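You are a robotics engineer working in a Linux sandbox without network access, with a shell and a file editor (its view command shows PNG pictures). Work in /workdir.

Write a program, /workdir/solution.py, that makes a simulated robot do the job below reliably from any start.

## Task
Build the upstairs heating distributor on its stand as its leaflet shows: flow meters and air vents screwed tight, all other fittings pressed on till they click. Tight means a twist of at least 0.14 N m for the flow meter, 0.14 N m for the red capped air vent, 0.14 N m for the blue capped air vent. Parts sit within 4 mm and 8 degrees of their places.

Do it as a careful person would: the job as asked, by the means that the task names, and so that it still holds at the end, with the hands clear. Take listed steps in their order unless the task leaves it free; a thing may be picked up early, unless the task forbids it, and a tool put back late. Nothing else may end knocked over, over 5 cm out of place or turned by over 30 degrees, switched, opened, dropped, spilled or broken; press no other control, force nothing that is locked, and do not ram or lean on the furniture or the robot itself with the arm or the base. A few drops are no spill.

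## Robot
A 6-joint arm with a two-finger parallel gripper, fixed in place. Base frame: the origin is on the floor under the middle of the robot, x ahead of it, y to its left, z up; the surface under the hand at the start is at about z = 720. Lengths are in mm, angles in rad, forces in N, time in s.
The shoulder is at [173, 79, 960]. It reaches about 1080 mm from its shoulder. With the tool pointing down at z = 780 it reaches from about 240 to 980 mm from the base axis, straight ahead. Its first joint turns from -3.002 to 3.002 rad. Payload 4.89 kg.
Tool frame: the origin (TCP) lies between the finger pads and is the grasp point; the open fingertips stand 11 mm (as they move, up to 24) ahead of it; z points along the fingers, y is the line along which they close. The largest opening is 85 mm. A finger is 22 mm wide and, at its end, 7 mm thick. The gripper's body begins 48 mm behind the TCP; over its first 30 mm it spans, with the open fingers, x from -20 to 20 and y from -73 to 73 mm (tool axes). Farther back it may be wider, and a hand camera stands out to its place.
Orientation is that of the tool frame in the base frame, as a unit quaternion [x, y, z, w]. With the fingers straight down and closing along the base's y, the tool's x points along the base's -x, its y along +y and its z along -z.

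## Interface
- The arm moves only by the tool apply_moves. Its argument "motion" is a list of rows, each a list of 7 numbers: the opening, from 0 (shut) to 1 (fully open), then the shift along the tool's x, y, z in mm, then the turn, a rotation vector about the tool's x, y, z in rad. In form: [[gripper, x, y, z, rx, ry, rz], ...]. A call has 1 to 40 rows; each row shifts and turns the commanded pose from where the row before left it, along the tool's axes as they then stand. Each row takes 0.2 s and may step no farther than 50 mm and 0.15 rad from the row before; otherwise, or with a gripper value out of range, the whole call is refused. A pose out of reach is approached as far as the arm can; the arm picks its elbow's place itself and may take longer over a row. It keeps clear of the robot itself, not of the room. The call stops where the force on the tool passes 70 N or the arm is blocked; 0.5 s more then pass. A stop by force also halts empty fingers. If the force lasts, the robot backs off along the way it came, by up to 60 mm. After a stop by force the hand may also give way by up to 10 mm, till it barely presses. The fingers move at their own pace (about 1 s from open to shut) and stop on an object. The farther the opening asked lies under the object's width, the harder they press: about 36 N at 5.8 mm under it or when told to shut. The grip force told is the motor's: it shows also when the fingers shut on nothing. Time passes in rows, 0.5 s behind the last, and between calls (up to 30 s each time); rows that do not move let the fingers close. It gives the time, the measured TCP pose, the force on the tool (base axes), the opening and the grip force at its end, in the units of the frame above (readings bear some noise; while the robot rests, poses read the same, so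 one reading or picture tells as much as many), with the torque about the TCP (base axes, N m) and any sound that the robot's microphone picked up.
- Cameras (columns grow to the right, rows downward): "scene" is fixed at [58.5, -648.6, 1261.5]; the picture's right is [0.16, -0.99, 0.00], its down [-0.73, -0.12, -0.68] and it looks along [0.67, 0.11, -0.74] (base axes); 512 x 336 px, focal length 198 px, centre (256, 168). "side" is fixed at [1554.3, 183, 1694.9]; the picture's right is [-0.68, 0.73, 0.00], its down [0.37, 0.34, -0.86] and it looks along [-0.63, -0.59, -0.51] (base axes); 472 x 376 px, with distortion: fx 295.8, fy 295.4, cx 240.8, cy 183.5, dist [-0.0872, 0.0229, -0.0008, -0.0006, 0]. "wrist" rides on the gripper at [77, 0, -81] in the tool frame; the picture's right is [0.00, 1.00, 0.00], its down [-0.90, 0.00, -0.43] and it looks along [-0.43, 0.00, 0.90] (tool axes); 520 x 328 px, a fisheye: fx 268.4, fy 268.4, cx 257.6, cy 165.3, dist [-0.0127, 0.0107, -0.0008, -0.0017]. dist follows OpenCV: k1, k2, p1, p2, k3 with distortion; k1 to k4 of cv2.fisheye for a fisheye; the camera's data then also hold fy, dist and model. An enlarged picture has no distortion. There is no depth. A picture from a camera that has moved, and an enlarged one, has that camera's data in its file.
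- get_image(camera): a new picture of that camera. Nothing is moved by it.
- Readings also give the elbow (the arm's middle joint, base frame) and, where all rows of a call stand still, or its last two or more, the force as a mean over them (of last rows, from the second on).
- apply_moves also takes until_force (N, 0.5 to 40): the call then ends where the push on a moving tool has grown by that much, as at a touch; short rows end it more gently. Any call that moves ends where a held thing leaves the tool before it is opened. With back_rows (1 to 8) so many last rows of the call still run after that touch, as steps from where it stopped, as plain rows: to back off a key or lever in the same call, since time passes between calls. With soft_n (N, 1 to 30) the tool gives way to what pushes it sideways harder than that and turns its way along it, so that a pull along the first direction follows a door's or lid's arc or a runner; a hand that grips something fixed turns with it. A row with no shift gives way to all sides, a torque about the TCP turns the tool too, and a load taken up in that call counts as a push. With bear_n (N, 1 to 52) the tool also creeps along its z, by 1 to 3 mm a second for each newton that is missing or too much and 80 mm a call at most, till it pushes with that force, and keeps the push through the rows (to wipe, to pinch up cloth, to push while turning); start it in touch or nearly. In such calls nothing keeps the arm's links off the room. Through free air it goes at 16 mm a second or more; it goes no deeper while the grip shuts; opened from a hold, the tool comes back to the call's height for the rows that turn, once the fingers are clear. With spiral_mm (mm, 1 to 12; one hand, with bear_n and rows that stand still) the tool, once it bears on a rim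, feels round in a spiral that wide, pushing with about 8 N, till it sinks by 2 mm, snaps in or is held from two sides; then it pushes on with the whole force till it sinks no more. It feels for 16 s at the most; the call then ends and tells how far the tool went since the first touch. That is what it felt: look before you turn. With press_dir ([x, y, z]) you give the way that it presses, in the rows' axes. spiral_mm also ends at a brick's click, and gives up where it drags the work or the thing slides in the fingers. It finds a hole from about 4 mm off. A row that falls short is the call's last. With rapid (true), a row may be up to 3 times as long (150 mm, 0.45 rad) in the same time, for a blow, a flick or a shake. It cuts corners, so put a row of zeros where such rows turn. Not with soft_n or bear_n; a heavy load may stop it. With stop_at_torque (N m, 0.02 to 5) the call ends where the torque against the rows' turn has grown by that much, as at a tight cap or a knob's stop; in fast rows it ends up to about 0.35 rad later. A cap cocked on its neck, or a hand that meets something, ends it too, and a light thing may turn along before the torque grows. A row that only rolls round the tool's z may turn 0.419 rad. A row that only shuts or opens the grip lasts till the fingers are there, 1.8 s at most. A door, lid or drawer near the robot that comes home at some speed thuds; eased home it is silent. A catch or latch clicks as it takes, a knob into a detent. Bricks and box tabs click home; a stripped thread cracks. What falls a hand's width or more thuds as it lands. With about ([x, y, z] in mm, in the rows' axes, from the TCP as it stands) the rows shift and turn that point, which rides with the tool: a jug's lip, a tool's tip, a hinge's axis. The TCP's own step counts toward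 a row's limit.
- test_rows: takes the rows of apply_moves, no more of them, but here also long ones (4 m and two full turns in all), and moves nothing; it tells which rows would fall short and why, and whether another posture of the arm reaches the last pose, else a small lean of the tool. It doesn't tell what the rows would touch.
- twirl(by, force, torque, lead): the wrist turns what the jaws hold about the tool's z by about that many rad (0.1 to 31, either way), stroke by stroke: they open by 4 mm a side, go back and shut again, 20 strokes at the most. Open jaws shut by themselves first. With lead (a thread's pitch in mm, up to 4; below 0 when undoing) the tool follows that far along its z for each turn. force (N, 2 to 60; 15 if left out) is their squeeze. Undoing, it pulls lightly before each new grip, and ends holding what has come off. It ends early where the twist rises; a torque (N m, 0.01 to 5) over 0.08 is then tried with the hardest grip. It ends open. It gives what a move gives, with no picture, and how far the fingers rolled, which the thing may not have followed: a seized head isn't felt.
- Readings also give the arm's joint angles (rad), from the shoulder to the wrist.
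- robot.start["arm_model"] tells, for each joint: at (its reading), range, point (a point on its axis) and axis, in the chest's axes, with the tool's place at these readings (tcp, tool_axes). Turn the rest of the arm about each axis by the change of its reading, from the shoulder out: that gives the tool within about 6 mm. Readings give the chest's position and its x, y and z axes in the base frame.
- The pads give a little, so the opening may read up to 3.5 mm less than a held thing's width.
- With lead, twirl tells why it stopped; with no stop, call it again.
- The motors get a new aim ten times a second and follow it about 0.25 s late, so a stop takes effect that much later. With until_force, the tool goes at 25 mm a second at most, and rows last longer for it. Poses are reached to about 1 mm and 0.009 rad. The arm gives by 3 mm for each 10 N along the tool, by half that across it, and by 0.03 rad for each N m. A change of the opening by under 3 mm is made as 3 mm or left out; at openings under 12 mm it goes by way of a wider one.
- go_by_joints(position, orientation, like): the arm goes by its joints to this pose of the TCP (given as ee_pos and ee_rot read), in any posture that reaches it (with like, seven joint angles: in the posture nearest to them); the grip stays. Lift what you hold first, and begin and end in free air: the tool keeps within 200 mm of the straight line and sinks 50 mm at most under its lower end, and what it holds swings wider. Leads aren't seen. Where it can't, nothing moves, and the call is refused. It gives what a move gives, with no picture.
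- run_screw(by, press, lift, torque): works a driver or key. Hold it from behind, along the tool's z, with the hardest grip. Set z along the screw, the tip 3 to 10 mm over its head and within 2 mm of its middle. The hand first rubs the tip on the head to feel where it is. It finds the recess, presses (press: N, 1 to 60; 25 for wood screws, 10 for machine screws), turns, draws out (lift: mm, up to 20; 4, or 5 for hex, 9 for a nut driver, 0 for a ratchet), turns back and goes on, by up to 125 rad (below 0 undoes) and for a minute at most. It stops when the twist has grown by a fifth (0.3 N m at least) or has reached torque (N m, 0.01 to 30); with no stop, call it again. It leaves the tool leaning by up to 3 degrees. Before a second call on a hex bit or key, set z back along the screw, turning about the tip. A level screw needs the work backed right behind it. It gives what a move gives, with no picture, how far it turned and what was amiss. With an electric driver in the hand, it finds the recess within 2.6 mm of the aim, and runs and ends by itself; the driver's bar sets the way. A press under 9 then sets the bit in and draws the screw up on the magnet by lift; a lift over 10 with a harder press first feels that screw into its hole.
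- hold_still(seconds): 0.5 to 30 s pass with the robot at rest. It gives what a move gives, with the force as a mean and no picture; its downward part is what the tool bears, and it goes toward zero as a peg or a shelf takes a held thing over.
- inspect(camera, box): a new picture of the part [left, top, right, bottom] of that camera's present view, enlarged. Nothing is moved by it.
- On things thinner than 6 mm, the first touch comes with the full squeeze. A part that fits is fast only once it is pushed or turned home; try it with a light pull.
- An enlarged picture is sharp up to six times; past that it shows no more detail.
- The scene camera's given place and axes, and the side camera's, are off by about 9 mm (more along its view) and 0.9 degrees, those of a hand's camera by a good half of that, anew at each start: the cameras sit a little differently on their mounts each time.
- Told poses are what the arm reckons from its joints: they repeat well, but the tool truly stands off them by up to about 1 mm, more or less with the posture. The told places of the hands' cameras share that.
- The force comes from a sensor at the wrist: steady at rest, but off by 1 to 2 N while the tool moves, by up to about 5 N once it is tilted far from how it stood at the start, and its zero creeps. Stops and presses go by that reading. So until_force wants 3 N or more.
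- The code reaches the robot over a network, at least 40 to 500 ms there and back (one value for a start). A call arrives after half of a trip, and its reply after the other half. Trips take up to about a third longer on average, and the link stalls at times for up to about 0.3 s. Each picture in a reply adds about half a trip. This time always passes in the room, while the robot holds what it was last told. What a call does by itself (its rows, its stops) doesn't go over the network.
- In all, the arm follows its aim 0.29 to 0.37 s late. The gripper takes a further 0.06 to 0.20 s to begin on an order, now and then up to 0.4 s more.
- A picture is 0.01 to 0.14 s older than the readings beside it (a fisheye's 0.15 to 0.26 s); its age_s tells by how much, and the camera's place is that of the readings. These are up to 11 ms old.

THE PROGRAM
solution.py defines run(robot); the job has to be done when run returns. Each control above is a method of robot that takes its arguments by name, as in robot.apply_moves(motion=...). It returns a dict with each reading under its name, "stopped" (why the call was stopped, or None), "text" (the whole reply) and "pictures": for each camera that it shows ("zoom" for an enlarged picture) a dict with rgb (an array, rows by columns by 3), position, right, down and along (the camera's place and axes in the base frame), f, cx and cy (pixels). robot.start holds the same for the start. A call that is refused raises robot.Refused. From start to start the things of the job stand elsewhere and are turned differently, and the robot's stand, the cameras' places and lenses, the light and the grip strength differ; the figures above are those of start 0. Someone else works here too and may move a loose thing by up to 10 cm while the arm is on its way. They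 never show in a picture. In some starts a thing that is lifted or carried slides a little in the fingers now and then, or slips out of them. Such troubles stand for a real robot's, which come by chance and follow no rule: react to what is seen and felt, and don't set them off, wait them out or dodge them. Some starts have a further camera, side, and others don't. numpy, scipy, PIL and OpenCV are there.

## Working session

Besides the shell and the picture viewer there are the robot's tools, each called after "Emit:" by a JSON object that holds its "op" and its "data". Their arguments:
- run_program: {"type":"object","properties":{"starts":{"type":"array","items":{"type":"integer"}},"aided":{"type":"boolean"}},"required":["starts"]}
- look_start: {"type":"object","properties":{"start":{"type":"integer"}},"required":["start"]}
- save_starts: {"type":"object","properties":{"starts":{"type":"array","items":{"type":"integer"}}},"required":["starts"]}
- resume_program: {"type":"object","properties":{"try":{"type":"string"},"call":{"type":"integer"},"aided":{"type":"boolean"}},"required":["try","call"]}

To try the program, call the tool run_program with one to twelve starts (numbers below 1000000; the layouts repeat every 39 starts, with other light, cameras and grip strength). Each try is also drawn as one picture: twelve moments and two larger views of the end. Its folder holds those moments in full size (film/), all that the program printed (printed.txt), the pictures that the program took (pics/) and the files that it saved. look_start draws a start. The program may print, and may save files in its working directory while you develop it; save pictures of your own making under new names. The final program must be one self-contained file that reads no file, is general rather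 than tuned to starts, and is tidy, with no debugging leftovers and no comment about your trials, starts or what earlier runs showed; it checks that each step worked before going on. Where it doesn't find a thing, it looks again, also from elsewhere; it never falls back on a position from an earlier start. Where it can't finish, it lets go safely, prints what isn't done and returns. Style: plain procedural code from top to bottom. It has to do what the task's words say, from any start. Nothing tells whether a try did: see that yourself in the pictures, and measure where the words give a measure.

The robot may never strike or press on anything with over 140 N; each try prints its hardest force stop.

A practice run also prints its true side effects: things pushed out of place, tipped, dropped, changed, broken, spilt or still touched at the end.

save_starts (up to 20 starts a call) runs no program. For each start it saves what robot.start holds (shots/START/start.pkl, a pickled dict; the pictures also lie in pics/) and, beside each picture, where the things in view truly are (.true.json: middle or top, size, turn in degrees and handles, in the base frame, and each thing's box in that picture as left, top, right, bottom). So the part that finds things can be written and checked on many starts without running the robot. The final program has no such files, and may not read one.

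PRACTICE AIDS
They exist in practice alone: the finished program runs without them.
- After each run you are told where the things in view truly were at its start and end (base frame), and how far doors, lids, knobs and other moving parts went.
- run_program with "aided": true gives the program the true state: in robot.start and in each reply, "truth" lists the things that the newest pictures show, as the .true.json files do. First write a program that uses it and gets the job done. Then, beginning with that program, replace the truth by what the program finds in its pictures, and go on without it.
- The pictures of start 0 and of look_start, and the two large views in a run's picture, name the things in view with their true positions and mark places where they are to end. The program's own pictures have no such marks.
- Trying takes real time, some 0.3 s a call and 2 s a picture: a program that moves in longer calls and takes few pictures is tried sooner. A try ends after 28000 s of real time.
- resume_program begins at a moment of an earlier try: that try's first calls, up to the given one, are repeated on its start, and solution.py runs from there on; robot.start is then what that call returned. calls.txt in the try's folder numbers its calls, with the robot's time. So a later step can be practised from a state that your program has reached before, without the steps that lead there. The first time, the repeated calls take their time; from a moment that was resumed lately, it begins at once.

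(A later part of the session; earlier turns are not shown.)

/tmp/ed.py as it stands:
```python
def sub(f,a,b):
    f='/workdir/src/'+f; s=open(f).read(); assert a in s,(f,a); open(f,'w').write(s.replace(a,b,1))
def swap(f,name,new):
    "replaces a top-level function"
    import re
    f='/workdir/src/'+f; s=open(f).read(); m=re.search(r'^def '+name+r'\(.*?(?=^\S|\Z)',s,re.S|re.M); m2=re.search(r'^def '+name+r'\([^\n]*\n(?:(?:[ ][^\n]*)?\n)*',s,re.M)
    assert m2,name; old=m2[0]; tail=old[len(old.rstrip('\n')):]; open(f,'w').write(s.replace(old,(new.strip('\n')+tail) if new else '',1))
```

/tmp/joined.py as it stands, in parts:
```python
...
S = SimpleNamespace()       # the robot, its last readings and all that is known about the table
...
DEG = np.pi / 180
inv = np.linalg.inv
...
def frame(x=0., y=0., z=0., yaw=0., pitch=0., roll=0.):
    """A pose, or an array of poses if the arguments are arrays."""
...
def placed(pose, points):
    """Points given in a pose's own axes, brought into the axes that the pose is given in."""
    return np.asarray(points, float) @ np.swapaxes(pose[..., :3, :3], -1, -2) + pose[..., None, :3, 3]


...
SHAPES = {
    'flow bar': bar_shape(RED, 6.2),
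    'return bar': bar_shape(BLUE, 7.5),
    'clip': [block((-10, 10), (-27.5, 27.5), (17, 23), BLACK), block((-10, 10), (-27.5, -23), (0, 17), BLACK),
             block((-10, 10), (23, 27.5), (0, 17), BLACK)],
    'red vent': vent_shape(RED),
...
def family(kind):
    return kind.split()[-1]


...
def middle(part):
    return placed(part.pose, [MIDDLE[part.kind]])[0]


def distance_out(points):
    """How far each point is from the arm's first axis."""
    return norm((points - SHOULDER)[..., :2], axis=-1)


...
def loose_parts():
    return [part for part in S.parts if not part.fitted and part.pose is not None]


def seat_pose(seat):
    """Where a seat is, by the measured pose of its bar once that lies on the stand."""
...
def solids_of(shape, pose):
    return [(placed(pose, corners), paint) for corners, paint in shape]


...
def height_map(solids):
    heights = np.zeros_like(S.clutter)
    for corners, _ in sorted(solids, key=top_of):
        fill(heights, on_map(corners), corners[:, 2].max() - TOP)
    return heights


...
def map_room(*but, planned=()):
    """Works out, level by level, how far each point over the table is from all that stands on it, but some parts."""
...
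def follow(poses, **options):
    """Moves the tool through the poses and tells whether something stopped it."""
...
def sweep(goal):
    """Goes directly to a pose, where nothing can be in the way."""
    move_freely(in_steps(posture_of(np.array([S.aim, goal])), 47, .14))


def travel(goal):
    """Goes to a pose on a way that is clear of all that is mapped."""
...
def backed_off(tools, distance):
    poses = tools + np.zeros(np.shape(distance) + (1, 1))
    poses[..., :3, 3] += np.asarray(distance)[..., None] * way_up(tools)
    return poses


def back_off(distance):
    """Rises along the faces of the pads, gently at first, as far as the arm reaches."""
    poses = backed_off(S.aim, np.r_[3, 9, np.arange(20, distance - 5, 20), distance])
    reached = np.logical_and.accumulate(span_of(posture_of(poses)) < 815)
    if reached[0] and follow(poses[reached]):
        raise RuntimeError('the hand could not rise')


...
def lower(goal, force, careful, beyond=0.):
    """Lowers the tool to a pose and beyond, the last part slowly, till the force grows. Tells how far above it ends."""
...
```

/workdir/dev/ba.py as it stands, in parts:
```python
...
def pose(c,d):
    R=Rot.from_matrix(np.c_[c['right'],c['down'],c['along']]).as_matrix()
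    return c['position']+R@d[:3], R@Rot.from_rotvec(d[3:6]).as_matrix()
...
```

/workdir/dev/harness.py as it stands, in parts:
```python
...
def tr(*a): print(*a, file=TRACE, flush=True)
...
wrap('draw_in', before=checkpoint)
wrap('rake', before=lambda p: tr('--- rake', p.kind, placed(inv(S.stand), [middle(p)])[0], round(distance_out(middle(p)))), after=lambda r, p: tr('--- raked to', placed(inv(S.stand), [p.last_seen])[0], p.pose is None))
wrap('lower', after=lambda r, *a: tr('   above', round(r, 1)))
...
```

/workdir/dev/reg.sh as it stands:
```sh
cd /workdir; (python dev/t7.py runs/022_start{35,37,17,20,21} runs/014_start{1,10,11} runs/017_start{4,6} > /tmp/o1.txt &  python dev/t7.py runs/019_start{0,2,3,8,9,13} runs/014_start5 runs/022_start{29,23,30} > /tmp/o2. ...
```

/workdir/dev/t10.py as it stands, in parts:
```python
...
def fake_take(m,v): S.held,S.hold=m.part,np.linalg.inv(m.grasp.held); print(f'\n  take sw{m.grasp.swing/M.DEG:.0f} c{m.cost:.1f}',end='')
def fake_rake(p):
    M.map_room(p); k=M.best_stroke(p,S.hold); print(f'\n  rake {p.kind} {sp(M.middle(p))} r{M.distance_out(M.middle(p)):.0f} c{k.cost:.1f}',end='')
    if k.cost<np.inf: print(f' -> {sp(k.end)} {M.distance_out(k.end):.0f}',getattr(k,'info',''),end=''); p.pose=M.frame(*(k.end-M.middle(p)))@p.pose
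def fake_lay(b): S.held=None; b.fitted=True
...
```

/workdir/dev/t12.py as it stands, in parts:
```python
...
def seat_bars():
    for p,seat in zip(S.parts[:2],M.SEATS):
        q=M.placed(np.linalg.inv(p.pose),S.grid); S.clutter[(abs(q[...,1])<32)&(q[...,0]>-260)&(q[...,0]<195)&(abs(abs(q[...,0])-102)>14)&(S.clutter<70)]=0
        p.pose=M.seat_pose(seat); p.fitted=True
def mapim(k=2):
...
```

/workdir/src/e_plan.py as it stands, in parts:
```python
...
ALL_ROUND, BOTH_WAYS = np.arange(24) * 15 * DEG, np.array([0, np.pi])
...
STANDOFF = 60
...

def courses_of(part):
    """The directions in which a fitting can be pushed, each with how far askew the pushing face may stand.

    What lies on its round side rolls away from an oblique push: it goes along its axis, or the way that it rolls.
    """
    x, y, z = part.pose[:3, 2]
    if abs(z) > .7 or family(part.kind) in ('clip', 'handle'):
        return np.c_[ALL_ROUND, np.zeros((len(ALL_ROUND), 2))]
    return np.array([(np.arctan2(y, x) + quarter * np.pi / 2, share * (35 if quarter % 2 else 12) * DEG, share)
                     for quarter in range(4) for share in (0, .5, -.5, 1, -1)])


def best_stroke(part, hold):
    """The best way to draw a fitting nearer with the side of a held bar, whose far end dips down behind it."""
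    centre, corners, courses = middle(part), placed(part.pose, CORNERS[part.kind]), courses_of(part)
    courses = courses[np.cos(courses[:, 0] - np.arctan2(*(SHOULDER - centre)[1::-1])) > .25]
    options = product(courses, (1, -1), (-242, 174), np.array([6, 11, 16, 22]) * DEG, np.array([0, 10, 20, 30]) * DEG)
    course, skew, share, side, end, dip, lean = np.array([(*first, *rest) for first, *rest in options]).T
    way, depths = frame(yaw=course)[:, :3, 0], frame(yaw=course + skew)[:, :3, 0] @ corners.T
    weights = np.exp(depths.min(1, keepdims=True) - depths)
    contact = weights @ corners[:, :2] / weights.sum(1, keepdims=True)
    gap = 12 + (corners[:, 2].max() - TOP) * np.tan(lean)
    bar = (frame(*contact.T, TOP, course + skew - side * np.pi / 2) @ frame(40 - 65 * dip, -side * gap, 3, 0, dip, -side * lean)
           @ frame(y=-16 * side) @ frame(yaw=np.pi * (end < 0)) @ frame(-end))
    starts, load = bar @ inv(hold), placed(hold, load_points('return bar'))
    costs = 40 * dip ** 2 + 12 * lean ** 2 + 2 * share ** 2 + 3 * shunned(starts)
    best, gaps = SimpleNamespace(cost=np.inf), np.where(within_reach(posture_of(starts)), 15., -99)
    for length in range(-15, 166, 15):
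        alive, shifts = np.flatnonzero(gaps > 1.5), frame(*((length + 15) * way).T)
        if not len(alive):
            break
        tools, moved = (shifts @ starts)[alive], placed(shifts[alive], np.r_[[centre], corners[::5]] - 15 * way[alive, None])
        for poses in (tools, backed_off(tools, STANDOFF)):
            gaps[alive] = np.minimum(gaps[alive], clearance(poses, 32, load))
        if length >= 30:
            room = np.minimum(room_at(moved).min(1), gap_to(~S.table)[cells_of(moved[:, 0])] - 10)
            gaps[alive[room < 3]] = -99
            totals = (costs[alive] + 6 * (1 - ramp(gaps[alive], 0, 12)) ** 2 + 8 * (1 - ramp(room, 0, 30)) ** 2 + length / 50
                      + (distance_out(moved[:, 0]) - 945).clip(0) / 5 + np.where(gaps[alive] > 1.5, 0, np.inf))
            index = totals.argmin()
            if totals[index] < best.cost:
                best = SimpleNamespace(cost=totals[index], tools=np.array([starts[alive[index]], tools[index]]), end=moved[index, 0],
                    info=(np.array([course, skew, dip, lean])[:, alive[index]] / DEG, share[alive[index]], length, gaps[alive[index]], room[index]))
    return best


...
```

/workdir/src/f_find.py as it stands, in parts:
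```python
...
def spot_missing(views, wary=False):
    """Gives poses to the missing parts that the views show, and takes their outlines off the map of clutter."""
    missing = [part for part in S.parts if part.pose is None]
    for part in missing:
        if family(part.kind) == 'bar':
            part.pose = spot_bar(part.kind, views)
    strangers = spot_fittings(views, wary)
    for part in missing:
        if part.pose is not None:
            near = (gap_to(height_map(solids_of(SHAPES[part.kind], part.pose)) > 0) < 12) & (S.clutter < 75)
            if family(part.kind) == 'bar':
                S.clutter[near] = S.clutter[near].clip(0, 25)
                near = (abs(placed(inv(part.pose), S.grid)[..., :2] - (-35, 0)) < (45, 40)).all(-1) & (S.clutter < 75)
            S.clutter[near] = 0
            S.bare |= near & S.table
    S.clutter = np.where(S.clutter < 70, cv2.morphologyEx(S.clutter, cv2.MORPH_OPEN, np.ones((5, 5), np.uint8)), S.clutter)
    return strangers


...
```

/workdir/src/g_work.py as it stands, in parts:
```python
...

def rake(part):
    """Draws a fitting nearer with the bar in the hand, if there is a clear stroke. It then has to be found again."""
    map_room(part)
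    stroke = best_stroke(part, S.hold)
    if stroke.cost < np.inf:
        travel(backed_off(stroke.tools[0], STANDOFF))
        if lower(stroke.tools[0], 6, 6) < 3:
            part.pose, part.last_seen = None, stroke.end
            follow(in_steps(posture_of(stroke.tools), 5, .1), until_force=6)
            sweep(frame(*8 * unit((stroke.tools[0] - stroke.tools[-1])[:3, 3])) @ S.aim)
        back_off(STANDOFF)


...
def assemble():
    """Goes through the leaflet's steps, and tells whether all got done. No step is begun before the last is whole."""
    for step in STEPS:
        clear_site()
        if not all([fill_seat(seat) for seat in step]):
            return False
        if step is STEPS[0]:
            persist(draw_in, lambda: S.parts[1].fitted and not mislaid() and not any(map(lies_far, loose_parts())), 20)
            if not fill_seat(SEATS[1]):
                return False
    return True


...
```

```bash
cd /workdir && python - <<'E'
import sys; sys.path.insert(0,'dev')
from ed import *
swap('e_plan.py','courses_of','''
def courses_of(part):
    """The ways to push a fitting: where it goes, where the pushing face looks, and how unsure that is.

    What lies on its round side rolls away from an oblique face: it goes about along its axis, or the way it rolls.
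    """
    x, y, z = part.pose[:3, 2]
    if abs(z) > .7 or family(part.kind) in ('clip', 'handle'):
        return np.c_[ALL_ROUND, ALL_ROUND, 0 * ALL_ROUND]
    ways = [(veer, skew, (veer / 20) ** 2 + (skew / 9) ** 2) for veer in (0, 25, -25) for skew in range(-12, 13, 6)]
    ways += [(90, 90 + skew, (skew / 25) ** 2) for skew in range(-54, 55, 18)]
    return np.array([(np.arctan2(y, x) + half + course * DEG, np.arctan2(y, x) + half + facing * DEG, doubt)
                     for half in BOTH_WAYS for course, facing, doubt in ways])
''')
f='e_plan.py'
sub(f,'course, skew, share, side','course, facing, doubt, side')
sub(f,'frame(yaw=course + skew)','frame(yaw=facing)')
sub(f,'course + skew - side','facing - side')
sub(f,'2 * share ** 2','doubt')
sub(f,"np.array([course, skew, dip, lean])[:, alive[index]] / DEG, share[alive[index]]","np.array([course-np.arctan2(S.stand[1,0],S.stand[0,0]), facing-course, dip, lean])[:, alive[index]] / DEG, doubt[alive[index]]")
sub('f_find.py',"""                S.clutter[near] = S.clutter[near].clip(0, 25)
                near = (abs(placed(inv(part.pose), S.grid)[..., :2] - (-35, 0)) < (45, 40)).all(-1) & (S.clutter < 75)
""","""                offsets = abs(placed(inv(part.pose), S.grid)[..., :2] - (-35, 0))
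                rests, near = ((offsets < size).all(-1) & (S.clutter < 75) for size in ((220, 45), (45, 40)))
                S.clutter[rests] = S.clutter[rests].clip(0, 20)
""")
sub('../dev/t12.py',"        p.pose=M.seat_pose(seat); p.fitted=True","        k=(abs(q[...,:2]-(-35,0))<(220,45)).all(-1)&(S.clutter<75); S.clutter[k]=S.clutter[k].clip(0,20)\n        p.pose=M.seat_pose(seat); p.fitted=True")
E
(python dev/t10.py 20 37 12 13 19 21 > /tmp/o1.txt 2>&1 & python dev/t10.py 17 23 26 29 30 35 > /tmp/o2.txt 2>&1; wait); cat /tmp/o1.txt /tmp/o2.txt | sed 's/np.float64//g; s/array//g'
```

```text
20:
  move actuator [434. -42.] -> [286.  20.] c36 w40
  move blue dial [-432. -242.] -> [-360.   70.] c13 w37.5
  move actuator [ 400. -133.] -> [279. 326.] c38 w40
  take sw0 c5.3
  rake red vent [ 312. -187.] r1000 c5.3 -> [ 224. -169.] 945 (([-191.44,   -6.  ,   11.  ,   20.  ]), (0.4444444444444444), 90, (12.0), (28.5))
  rake meter [ 232. -269.] r1041 c30.3 -> [ 203. -266.] 1027 (([172.72,   0.  ,  16.  ,  30.  ]), (0.0), 30, (2.0), (12.5))
  move red vent [ 224. -169.] -> [360. 340.] c18 w30
  take sw22 c9.7
  rake meter [ 203. -266.] r1027 c9.4 -> [ 214. -176.] 948 (([ 82.72, -12.  ,  16.  ,  20.  ]), (1.7777777777777777), 90, (11.0), (22.5))
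  move meter [ 214. -176.] -> [-377.  142.] c34 w26 DONE t 17
37:
  move actuator [ 306. -142.] -> [346.  60.] c35 w40
  move meter [ 225. -198.] -> [366. 104.] c33 w26
  move actuator [ 383. -113.] -> [320. 260.] c18 w40
  take sw22 c6.5
  rake meter [ 199. -282.] r1015 c6.2 -> [ 267. -166.] 941 (([59.78,  0.  , 16.  , 10.  ]), (0.0), 135, (14.0), (77.0))
  rake actuator [ 358. -238.] r1050 c11.5 -> [400. -78.] 947 (([75.11,  0.  , 16.  , 30.  ]), (0.0), 165, (6.0), (36.0))
  move meter [ 267. -166.] -> [221. 210.] c35 w26
  move actuator [400. -78.] -> [-390.  170.] c17 w40 DONE t 11
12:
  move actuator [ 222. -262.] -> [-310. -130.] c17 w40
  take sw7 c7.2
  rake meter [ 309. -242.] r986 c7.2 -> [ 284. -225.] 959 (([146.15,   0.  ,  11.  ,  20.  ]), (0.0), 30, (7.5), (28.5))
  move meter [ 284. -225.] -> [226.  16.] c37 w58 DONE t 6
13:
  move actuator [419. -50.] -> [344. 183.] c35 w40
  move actuator [ 223. -208.] -> [289. 228.] c37 w40
  move actuator [ 305. -199.] -> [314. 360.] c46 w40
  take sw22 c9.4
  rake actuator [ 397. -202.] r1043 c9.1 -> [ 328. -123.] 939 (([131.34, -54.  ,   6.  ,  10.  ]), (4.6656), 105, (6.0), (79.0))
  move actuator [ 328. -123.] -> [203. 149.] c36 w51.5 DONE t 10
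19:
  move red handle [-414. -195.] -> [-350.   40.] c16 w54
  move clip [-343. -231.] -> [-410.   90.] c17 w20
  take sw30 c8.4
  rake meter [ 310. -221.] r989 c7.4 -> [ 294. -196.] 959 (([121.31,  18.  ,  16.  ,  10.  ]), (0.5184), 30, (14.0), (28.0))
  move meter [ 294. -196.] -> [454. 145.] c36 w58 DONE t 6
21:
  move actuator [ 399. -115.] -> [401. 193.] c39 w40
  take sw22 c11.6
  rake meter [ 346. -208.] r1007 c11.3 -> [ 374. -123.] 958 (([72.03,  0.  , 16.  ,  0.  ]), (0.0), 90, (6.0), (14.0))
  move actuator [328. -87.] -> [-340.  100.] c16 w40
  move meter [ 374. -123.] -> [331. 292.] c35 w26 DONE t 10
17:
  move red handle [-423. -210.] -> [-380.  -60.] c16 w54
  take sw7 c11.4
  rake meter [  82. -262.] r977 c11.4 -> [  59. -243.] 954 (([139.88, -19.  ,  11.  ,  30.  ]), (2.0069444444444446), 30, (6.5), (19.5))
  rake actuator [ 299. -245.] r1025 c10.8 -> [ 301. -170.] 958 (([ 88.24, -18.  ,  11.  ,  30.  ]), (0.5184), 75, (14.0), (17.5))
  rake actuator [ 389. -206.] r1030 c25.0 -> [ 387. -176.] 1004 (([ 92.72, -19.  ,  16.  ,  30.  ]), (2.0069444444444446), 30, (2.0), (27.5))
  move meter [  59. -243.] -> [-300.  170.] c17 w26
  move actuator [ 301. -170.] -> [316.  18.] c36 w40
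  take sw22 c7.5
  rake actuator [ 387. -176.] r1004 c7.2 -> [ 385. -116.] 950 (([ 92.72, -25.  ,  16.  ,   0.  ]), (1.5625), 60, (10.0), (28.0))
  move actuator [ 385. -116.] -> [440.  86.] c36 w40 DONE t 13
23:
  move meter [ 306. -155.] -> [253. 241.] c35 w26
  take sw15 c5.3
  rake actuator [ 402. -170.] r1021 c5.2 -> [ 373. -101.] 948 (([112.63, -31.  ,   6.  ,  10.  ]), (2.0069444444444446), 75, (10.0), (50.5))
  move actuator [ 373. -101.] -> [330. 310.] c17 w40 DONE t 7
26:
  take sw7 c5.9
  rake meter [ 355. -228.] r971 c5.8 -> [ 330. -210.] 943 (([143.8,   0. ,  16. ,  20. ]), (0.0), 30, (8.0), (33.0))
  move meter [ 330. -210.] -> [ 253. -133.] c35 w26 DONE t 5
29:
  move meter [436. -85.] -> [-290.  180.] c15 w26
  move red dial [-296. -221.] -> [-380.  210.] c13 w37.5
  move actuator [ 375. -165.] -> [290. 110.] c18 w40
  take sw15 c2.9
  rake blue vent [-400. -243.] r1001 c2.8 -> [-418. -170.] 939 (([104.,   6.,   6.,  10.]), (0.4444444444444444), 75, (13.0), (28.5))
  move blue vent [-418. -170.] -> [-293.  294.] c35 w30 DONE t 10
30:
  move actuator [439. -34.] -> [330. 190.] c18 w40
  move meter [ 306. -170.] -> [350. 290.] c15 w26
  take sw15 c6.2
  rake actuator [ 222. -243.] r1014 c6.1 -> [ 229. -153.] 934 (([ 85.61, -18.  ,  16.  ,  10.  ]), (0.5184), 90, (9.5), (55.5))
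  move actuator [ 229. -153.] -> [290.  90.] c15 w40 DONE t 8
35:
  take sw15 c8.4
  rake actuator [ 246. -260.] r1014 c8.3 -> [ 209. -195.] 940 (([120.08,  36.  ,  16.  ,  20.  ]), (2.0736), 75, (10.0), (53.5))
  move actuator [ 209. -195.] -> [297. 272.] c36 w40 DONE t 6
```

```bash
cd /workdir && grep -h "left the fingers" runs/01[7-9]*/trace.txt runs/02[0-5]*/trace.txt | sort | uniq -c; grep -l "bar left the fingers" runs/*/trace.txt; for r in runs/023_* runs/025_*; do echo $r $(grep -c -- "--- move" $r/trace.txt) moves $(grep -c "left the fingers" $r/trace.txt) drops $(grep -c "Setback" $r/trace.txt) setbacks; done
```

```text
      5 !!! Setback: the actuator left the fingers.
      1 !!! Setback: the blue dial left the fingers.
      1 !!! Setback: the blue handle left the fingers.
      3 !!! Setback: the blue vent left the fingers.
     11 !!! Setback: the meter left the fingers.
      1 !!! Setback: the red handle left the fingers.
      1 !!! Setback: the red vent left the fingers.
      1 !!! Setback: the return bar left the fingers.
runs/017_start3/trace.txt
runs/023_start0 41 moves 2 drops 2 setbacks
runs/023_start13 46 moves 0 drops 5 setbacks
runs/023_start2 48 moves 0 drops 6 setbacks
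runs/023_start20 3 moves 0 drops 16 setbacks
runs/023_start23 46 moves 3 drops 4 setbacks
runs/023_start3 46 moves 3 drops 4 setbacks
runs/025_start15 32 moves 0 drops 5 setbacks
runs/025_start17 8 moves 0 drops 18 setbacks
runs/025_start20 25 moves 0 drops 26 setbacks
runs/025_start29 49 moves 2 drops 4 setbacks
runs/025_start30 36 moves 0 drops 0 setbacks
runs/025_start7 42 moves 1 drops 2 setbacks
```

```bash
cd /workdir && python - <<'E'
import sys; sys.path.insert(0,'dev')
from ed import *
swap('g_work.py','rake','''
def rake(part, most):
    """Draws a fitting nearer with the bar in the hand, if a stroke costs no more. It then has to be found again."""
    map_room(part)
    stroke = best_stroke(part, S.hold)
    if stroke.cost > most:
        return
    travel(backed_off(stroke.start, STANDOFF))
    if lower(stroke.start, 6, 6) < 3:
        expected = frame(*stroke.length * stroke.way) @ part.pose
        S.clutter = np.maximum(S.clutter, height_map(solids_of(SHAPES[part.kind], expected)))
        part.pose, part.last_seen = None, middle(part) + stroke.length * stroke.way
        follow(frame(*np.outer(stroke.way, np.arange(3, stroke.length + 16, 3))) @ stroke.start, until_force=6)
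        sweep(frame(*-8 * stroke.way) @ S.aim)
    back_off(STANDOFF)
''')
sub('g_work.py','            rake(part)\n','            rake(part, max(move.cost + 2, 13))\n')
sub('e_plan.py',"tools=np.array([starts[alive[index]], tools[index]]), end=moved[index, 0],","start=starts[alive[index]], way=way[alive[index]], length=length,")
sub('../dev/t10.py','def fake_rake(p):','def fake_rake(p,most):')
sub('../dev/t10.py','if k.cost<np.inf: print','if k.cost<most: k.end=M.middle(p)+k.way*k.length; print')
sub('../dev/harness.py',"before=lambda p: tr('--- rake', p.kind, placed(inv(S.stand), [middle(p)])[0], round(distance_out(middle(p)))), after=lambda r, p: tr('--- raked to', placed(inv(S.stand), [p.last_seen])[0], p.pose is None))",
"before=lambda p, most: tr('--- rake', p.kind, placed(inv(S.stand), [middle(p)])[0], round(distance_out(middle(p))), 'axis', (inv(S.stand) @ p.pose)[:3, 2]), after=lambda r, p, most: p.pose is None and tr('--- raked to', placed(inv(S.stand), [p.last_seen])[0], S.info))\nwrap('best_stroke', after=lambda r, *a: setattr(S, 'info', (round(r.cost, 1), getattr(r, 'info', None))))")
sub('g_work.py','loose_parts())), 20)','loose_parts())), 32)')
E
python dev/t10.py 20 17| sed 's/np.float64//g; s/array//g'; python dev/build.py "pre=del STEPS[1:]"
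```

```text
20:
  move actuator [434. -42.] -> [286.  20.] c36 w40
  move blue dial [-432. -242.] -> [-360.   70.] c13 w37.5
  move actuator [ 400. -133.] -> [279. 326.] c38 w40
  take sw0 c5.3
  rake red vent [ 312. -187.] r1000 c5.3 -> [ 224. -169.] 945 (([-191.44,   -6.  ,   11.  ,   20.  ]), (0.4444444444444444), 90, (12.0), (28.5))
  rake meter [ 232. -269.] r1041 c30.3
  move red vent [ 224. -169.] -> [360. 340.] c18 w30
  take sw30 c12.3
  rake meter [ 232. -269.] r1041 c11.3 -> [ 244. -180.] 964 (([ 82.72, -12.  ,  11.  ,  20.  ]), (1.7777777777777777), 90, (7.5), (26.0))
  move meter [ 244. -180.] -> [-377.  142.] c34 w26 DONE t 16
17:
  move red handle [-423. -210.] -> [-380.  -60.] c16 w54
  take sw7 c11.4
  rake meter [  82. -262.] r977 c11.4 -> [  59. -243.] 954 (([139.88, -19.  ,  11.  ,  30.  ]), (2.0069444444444446), 30, (6.5), (19.5))
  rake actuator [ 299. -245.] r1025 c10.8 -> [ 301. -170.] 958 (([ 88.24, -18.  ,  11.  ,  30.  ]), (0.5184), 75, (14.0), (17.5))
  rake actuator [ 389. -206.] r1030 c25.0
  move meter [  59. -243.] -> [-300.  170.] c17 w26
  move actuator [ 301. -170.] -> [316.  18.] c36 w40
  take sw22 c8.5
  rake actuator [ 389. -206.] r1030 c8.1 -> [ 385. -116.] 950 (([ 92.72, -25.  ,  16.  ,  10.  ]), (1.5625), 90, (10.0), (28.0))
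  move actuator [ 385. -116.] -> [440.  86.] c36 w40 DONE t 12
1781 lines
```

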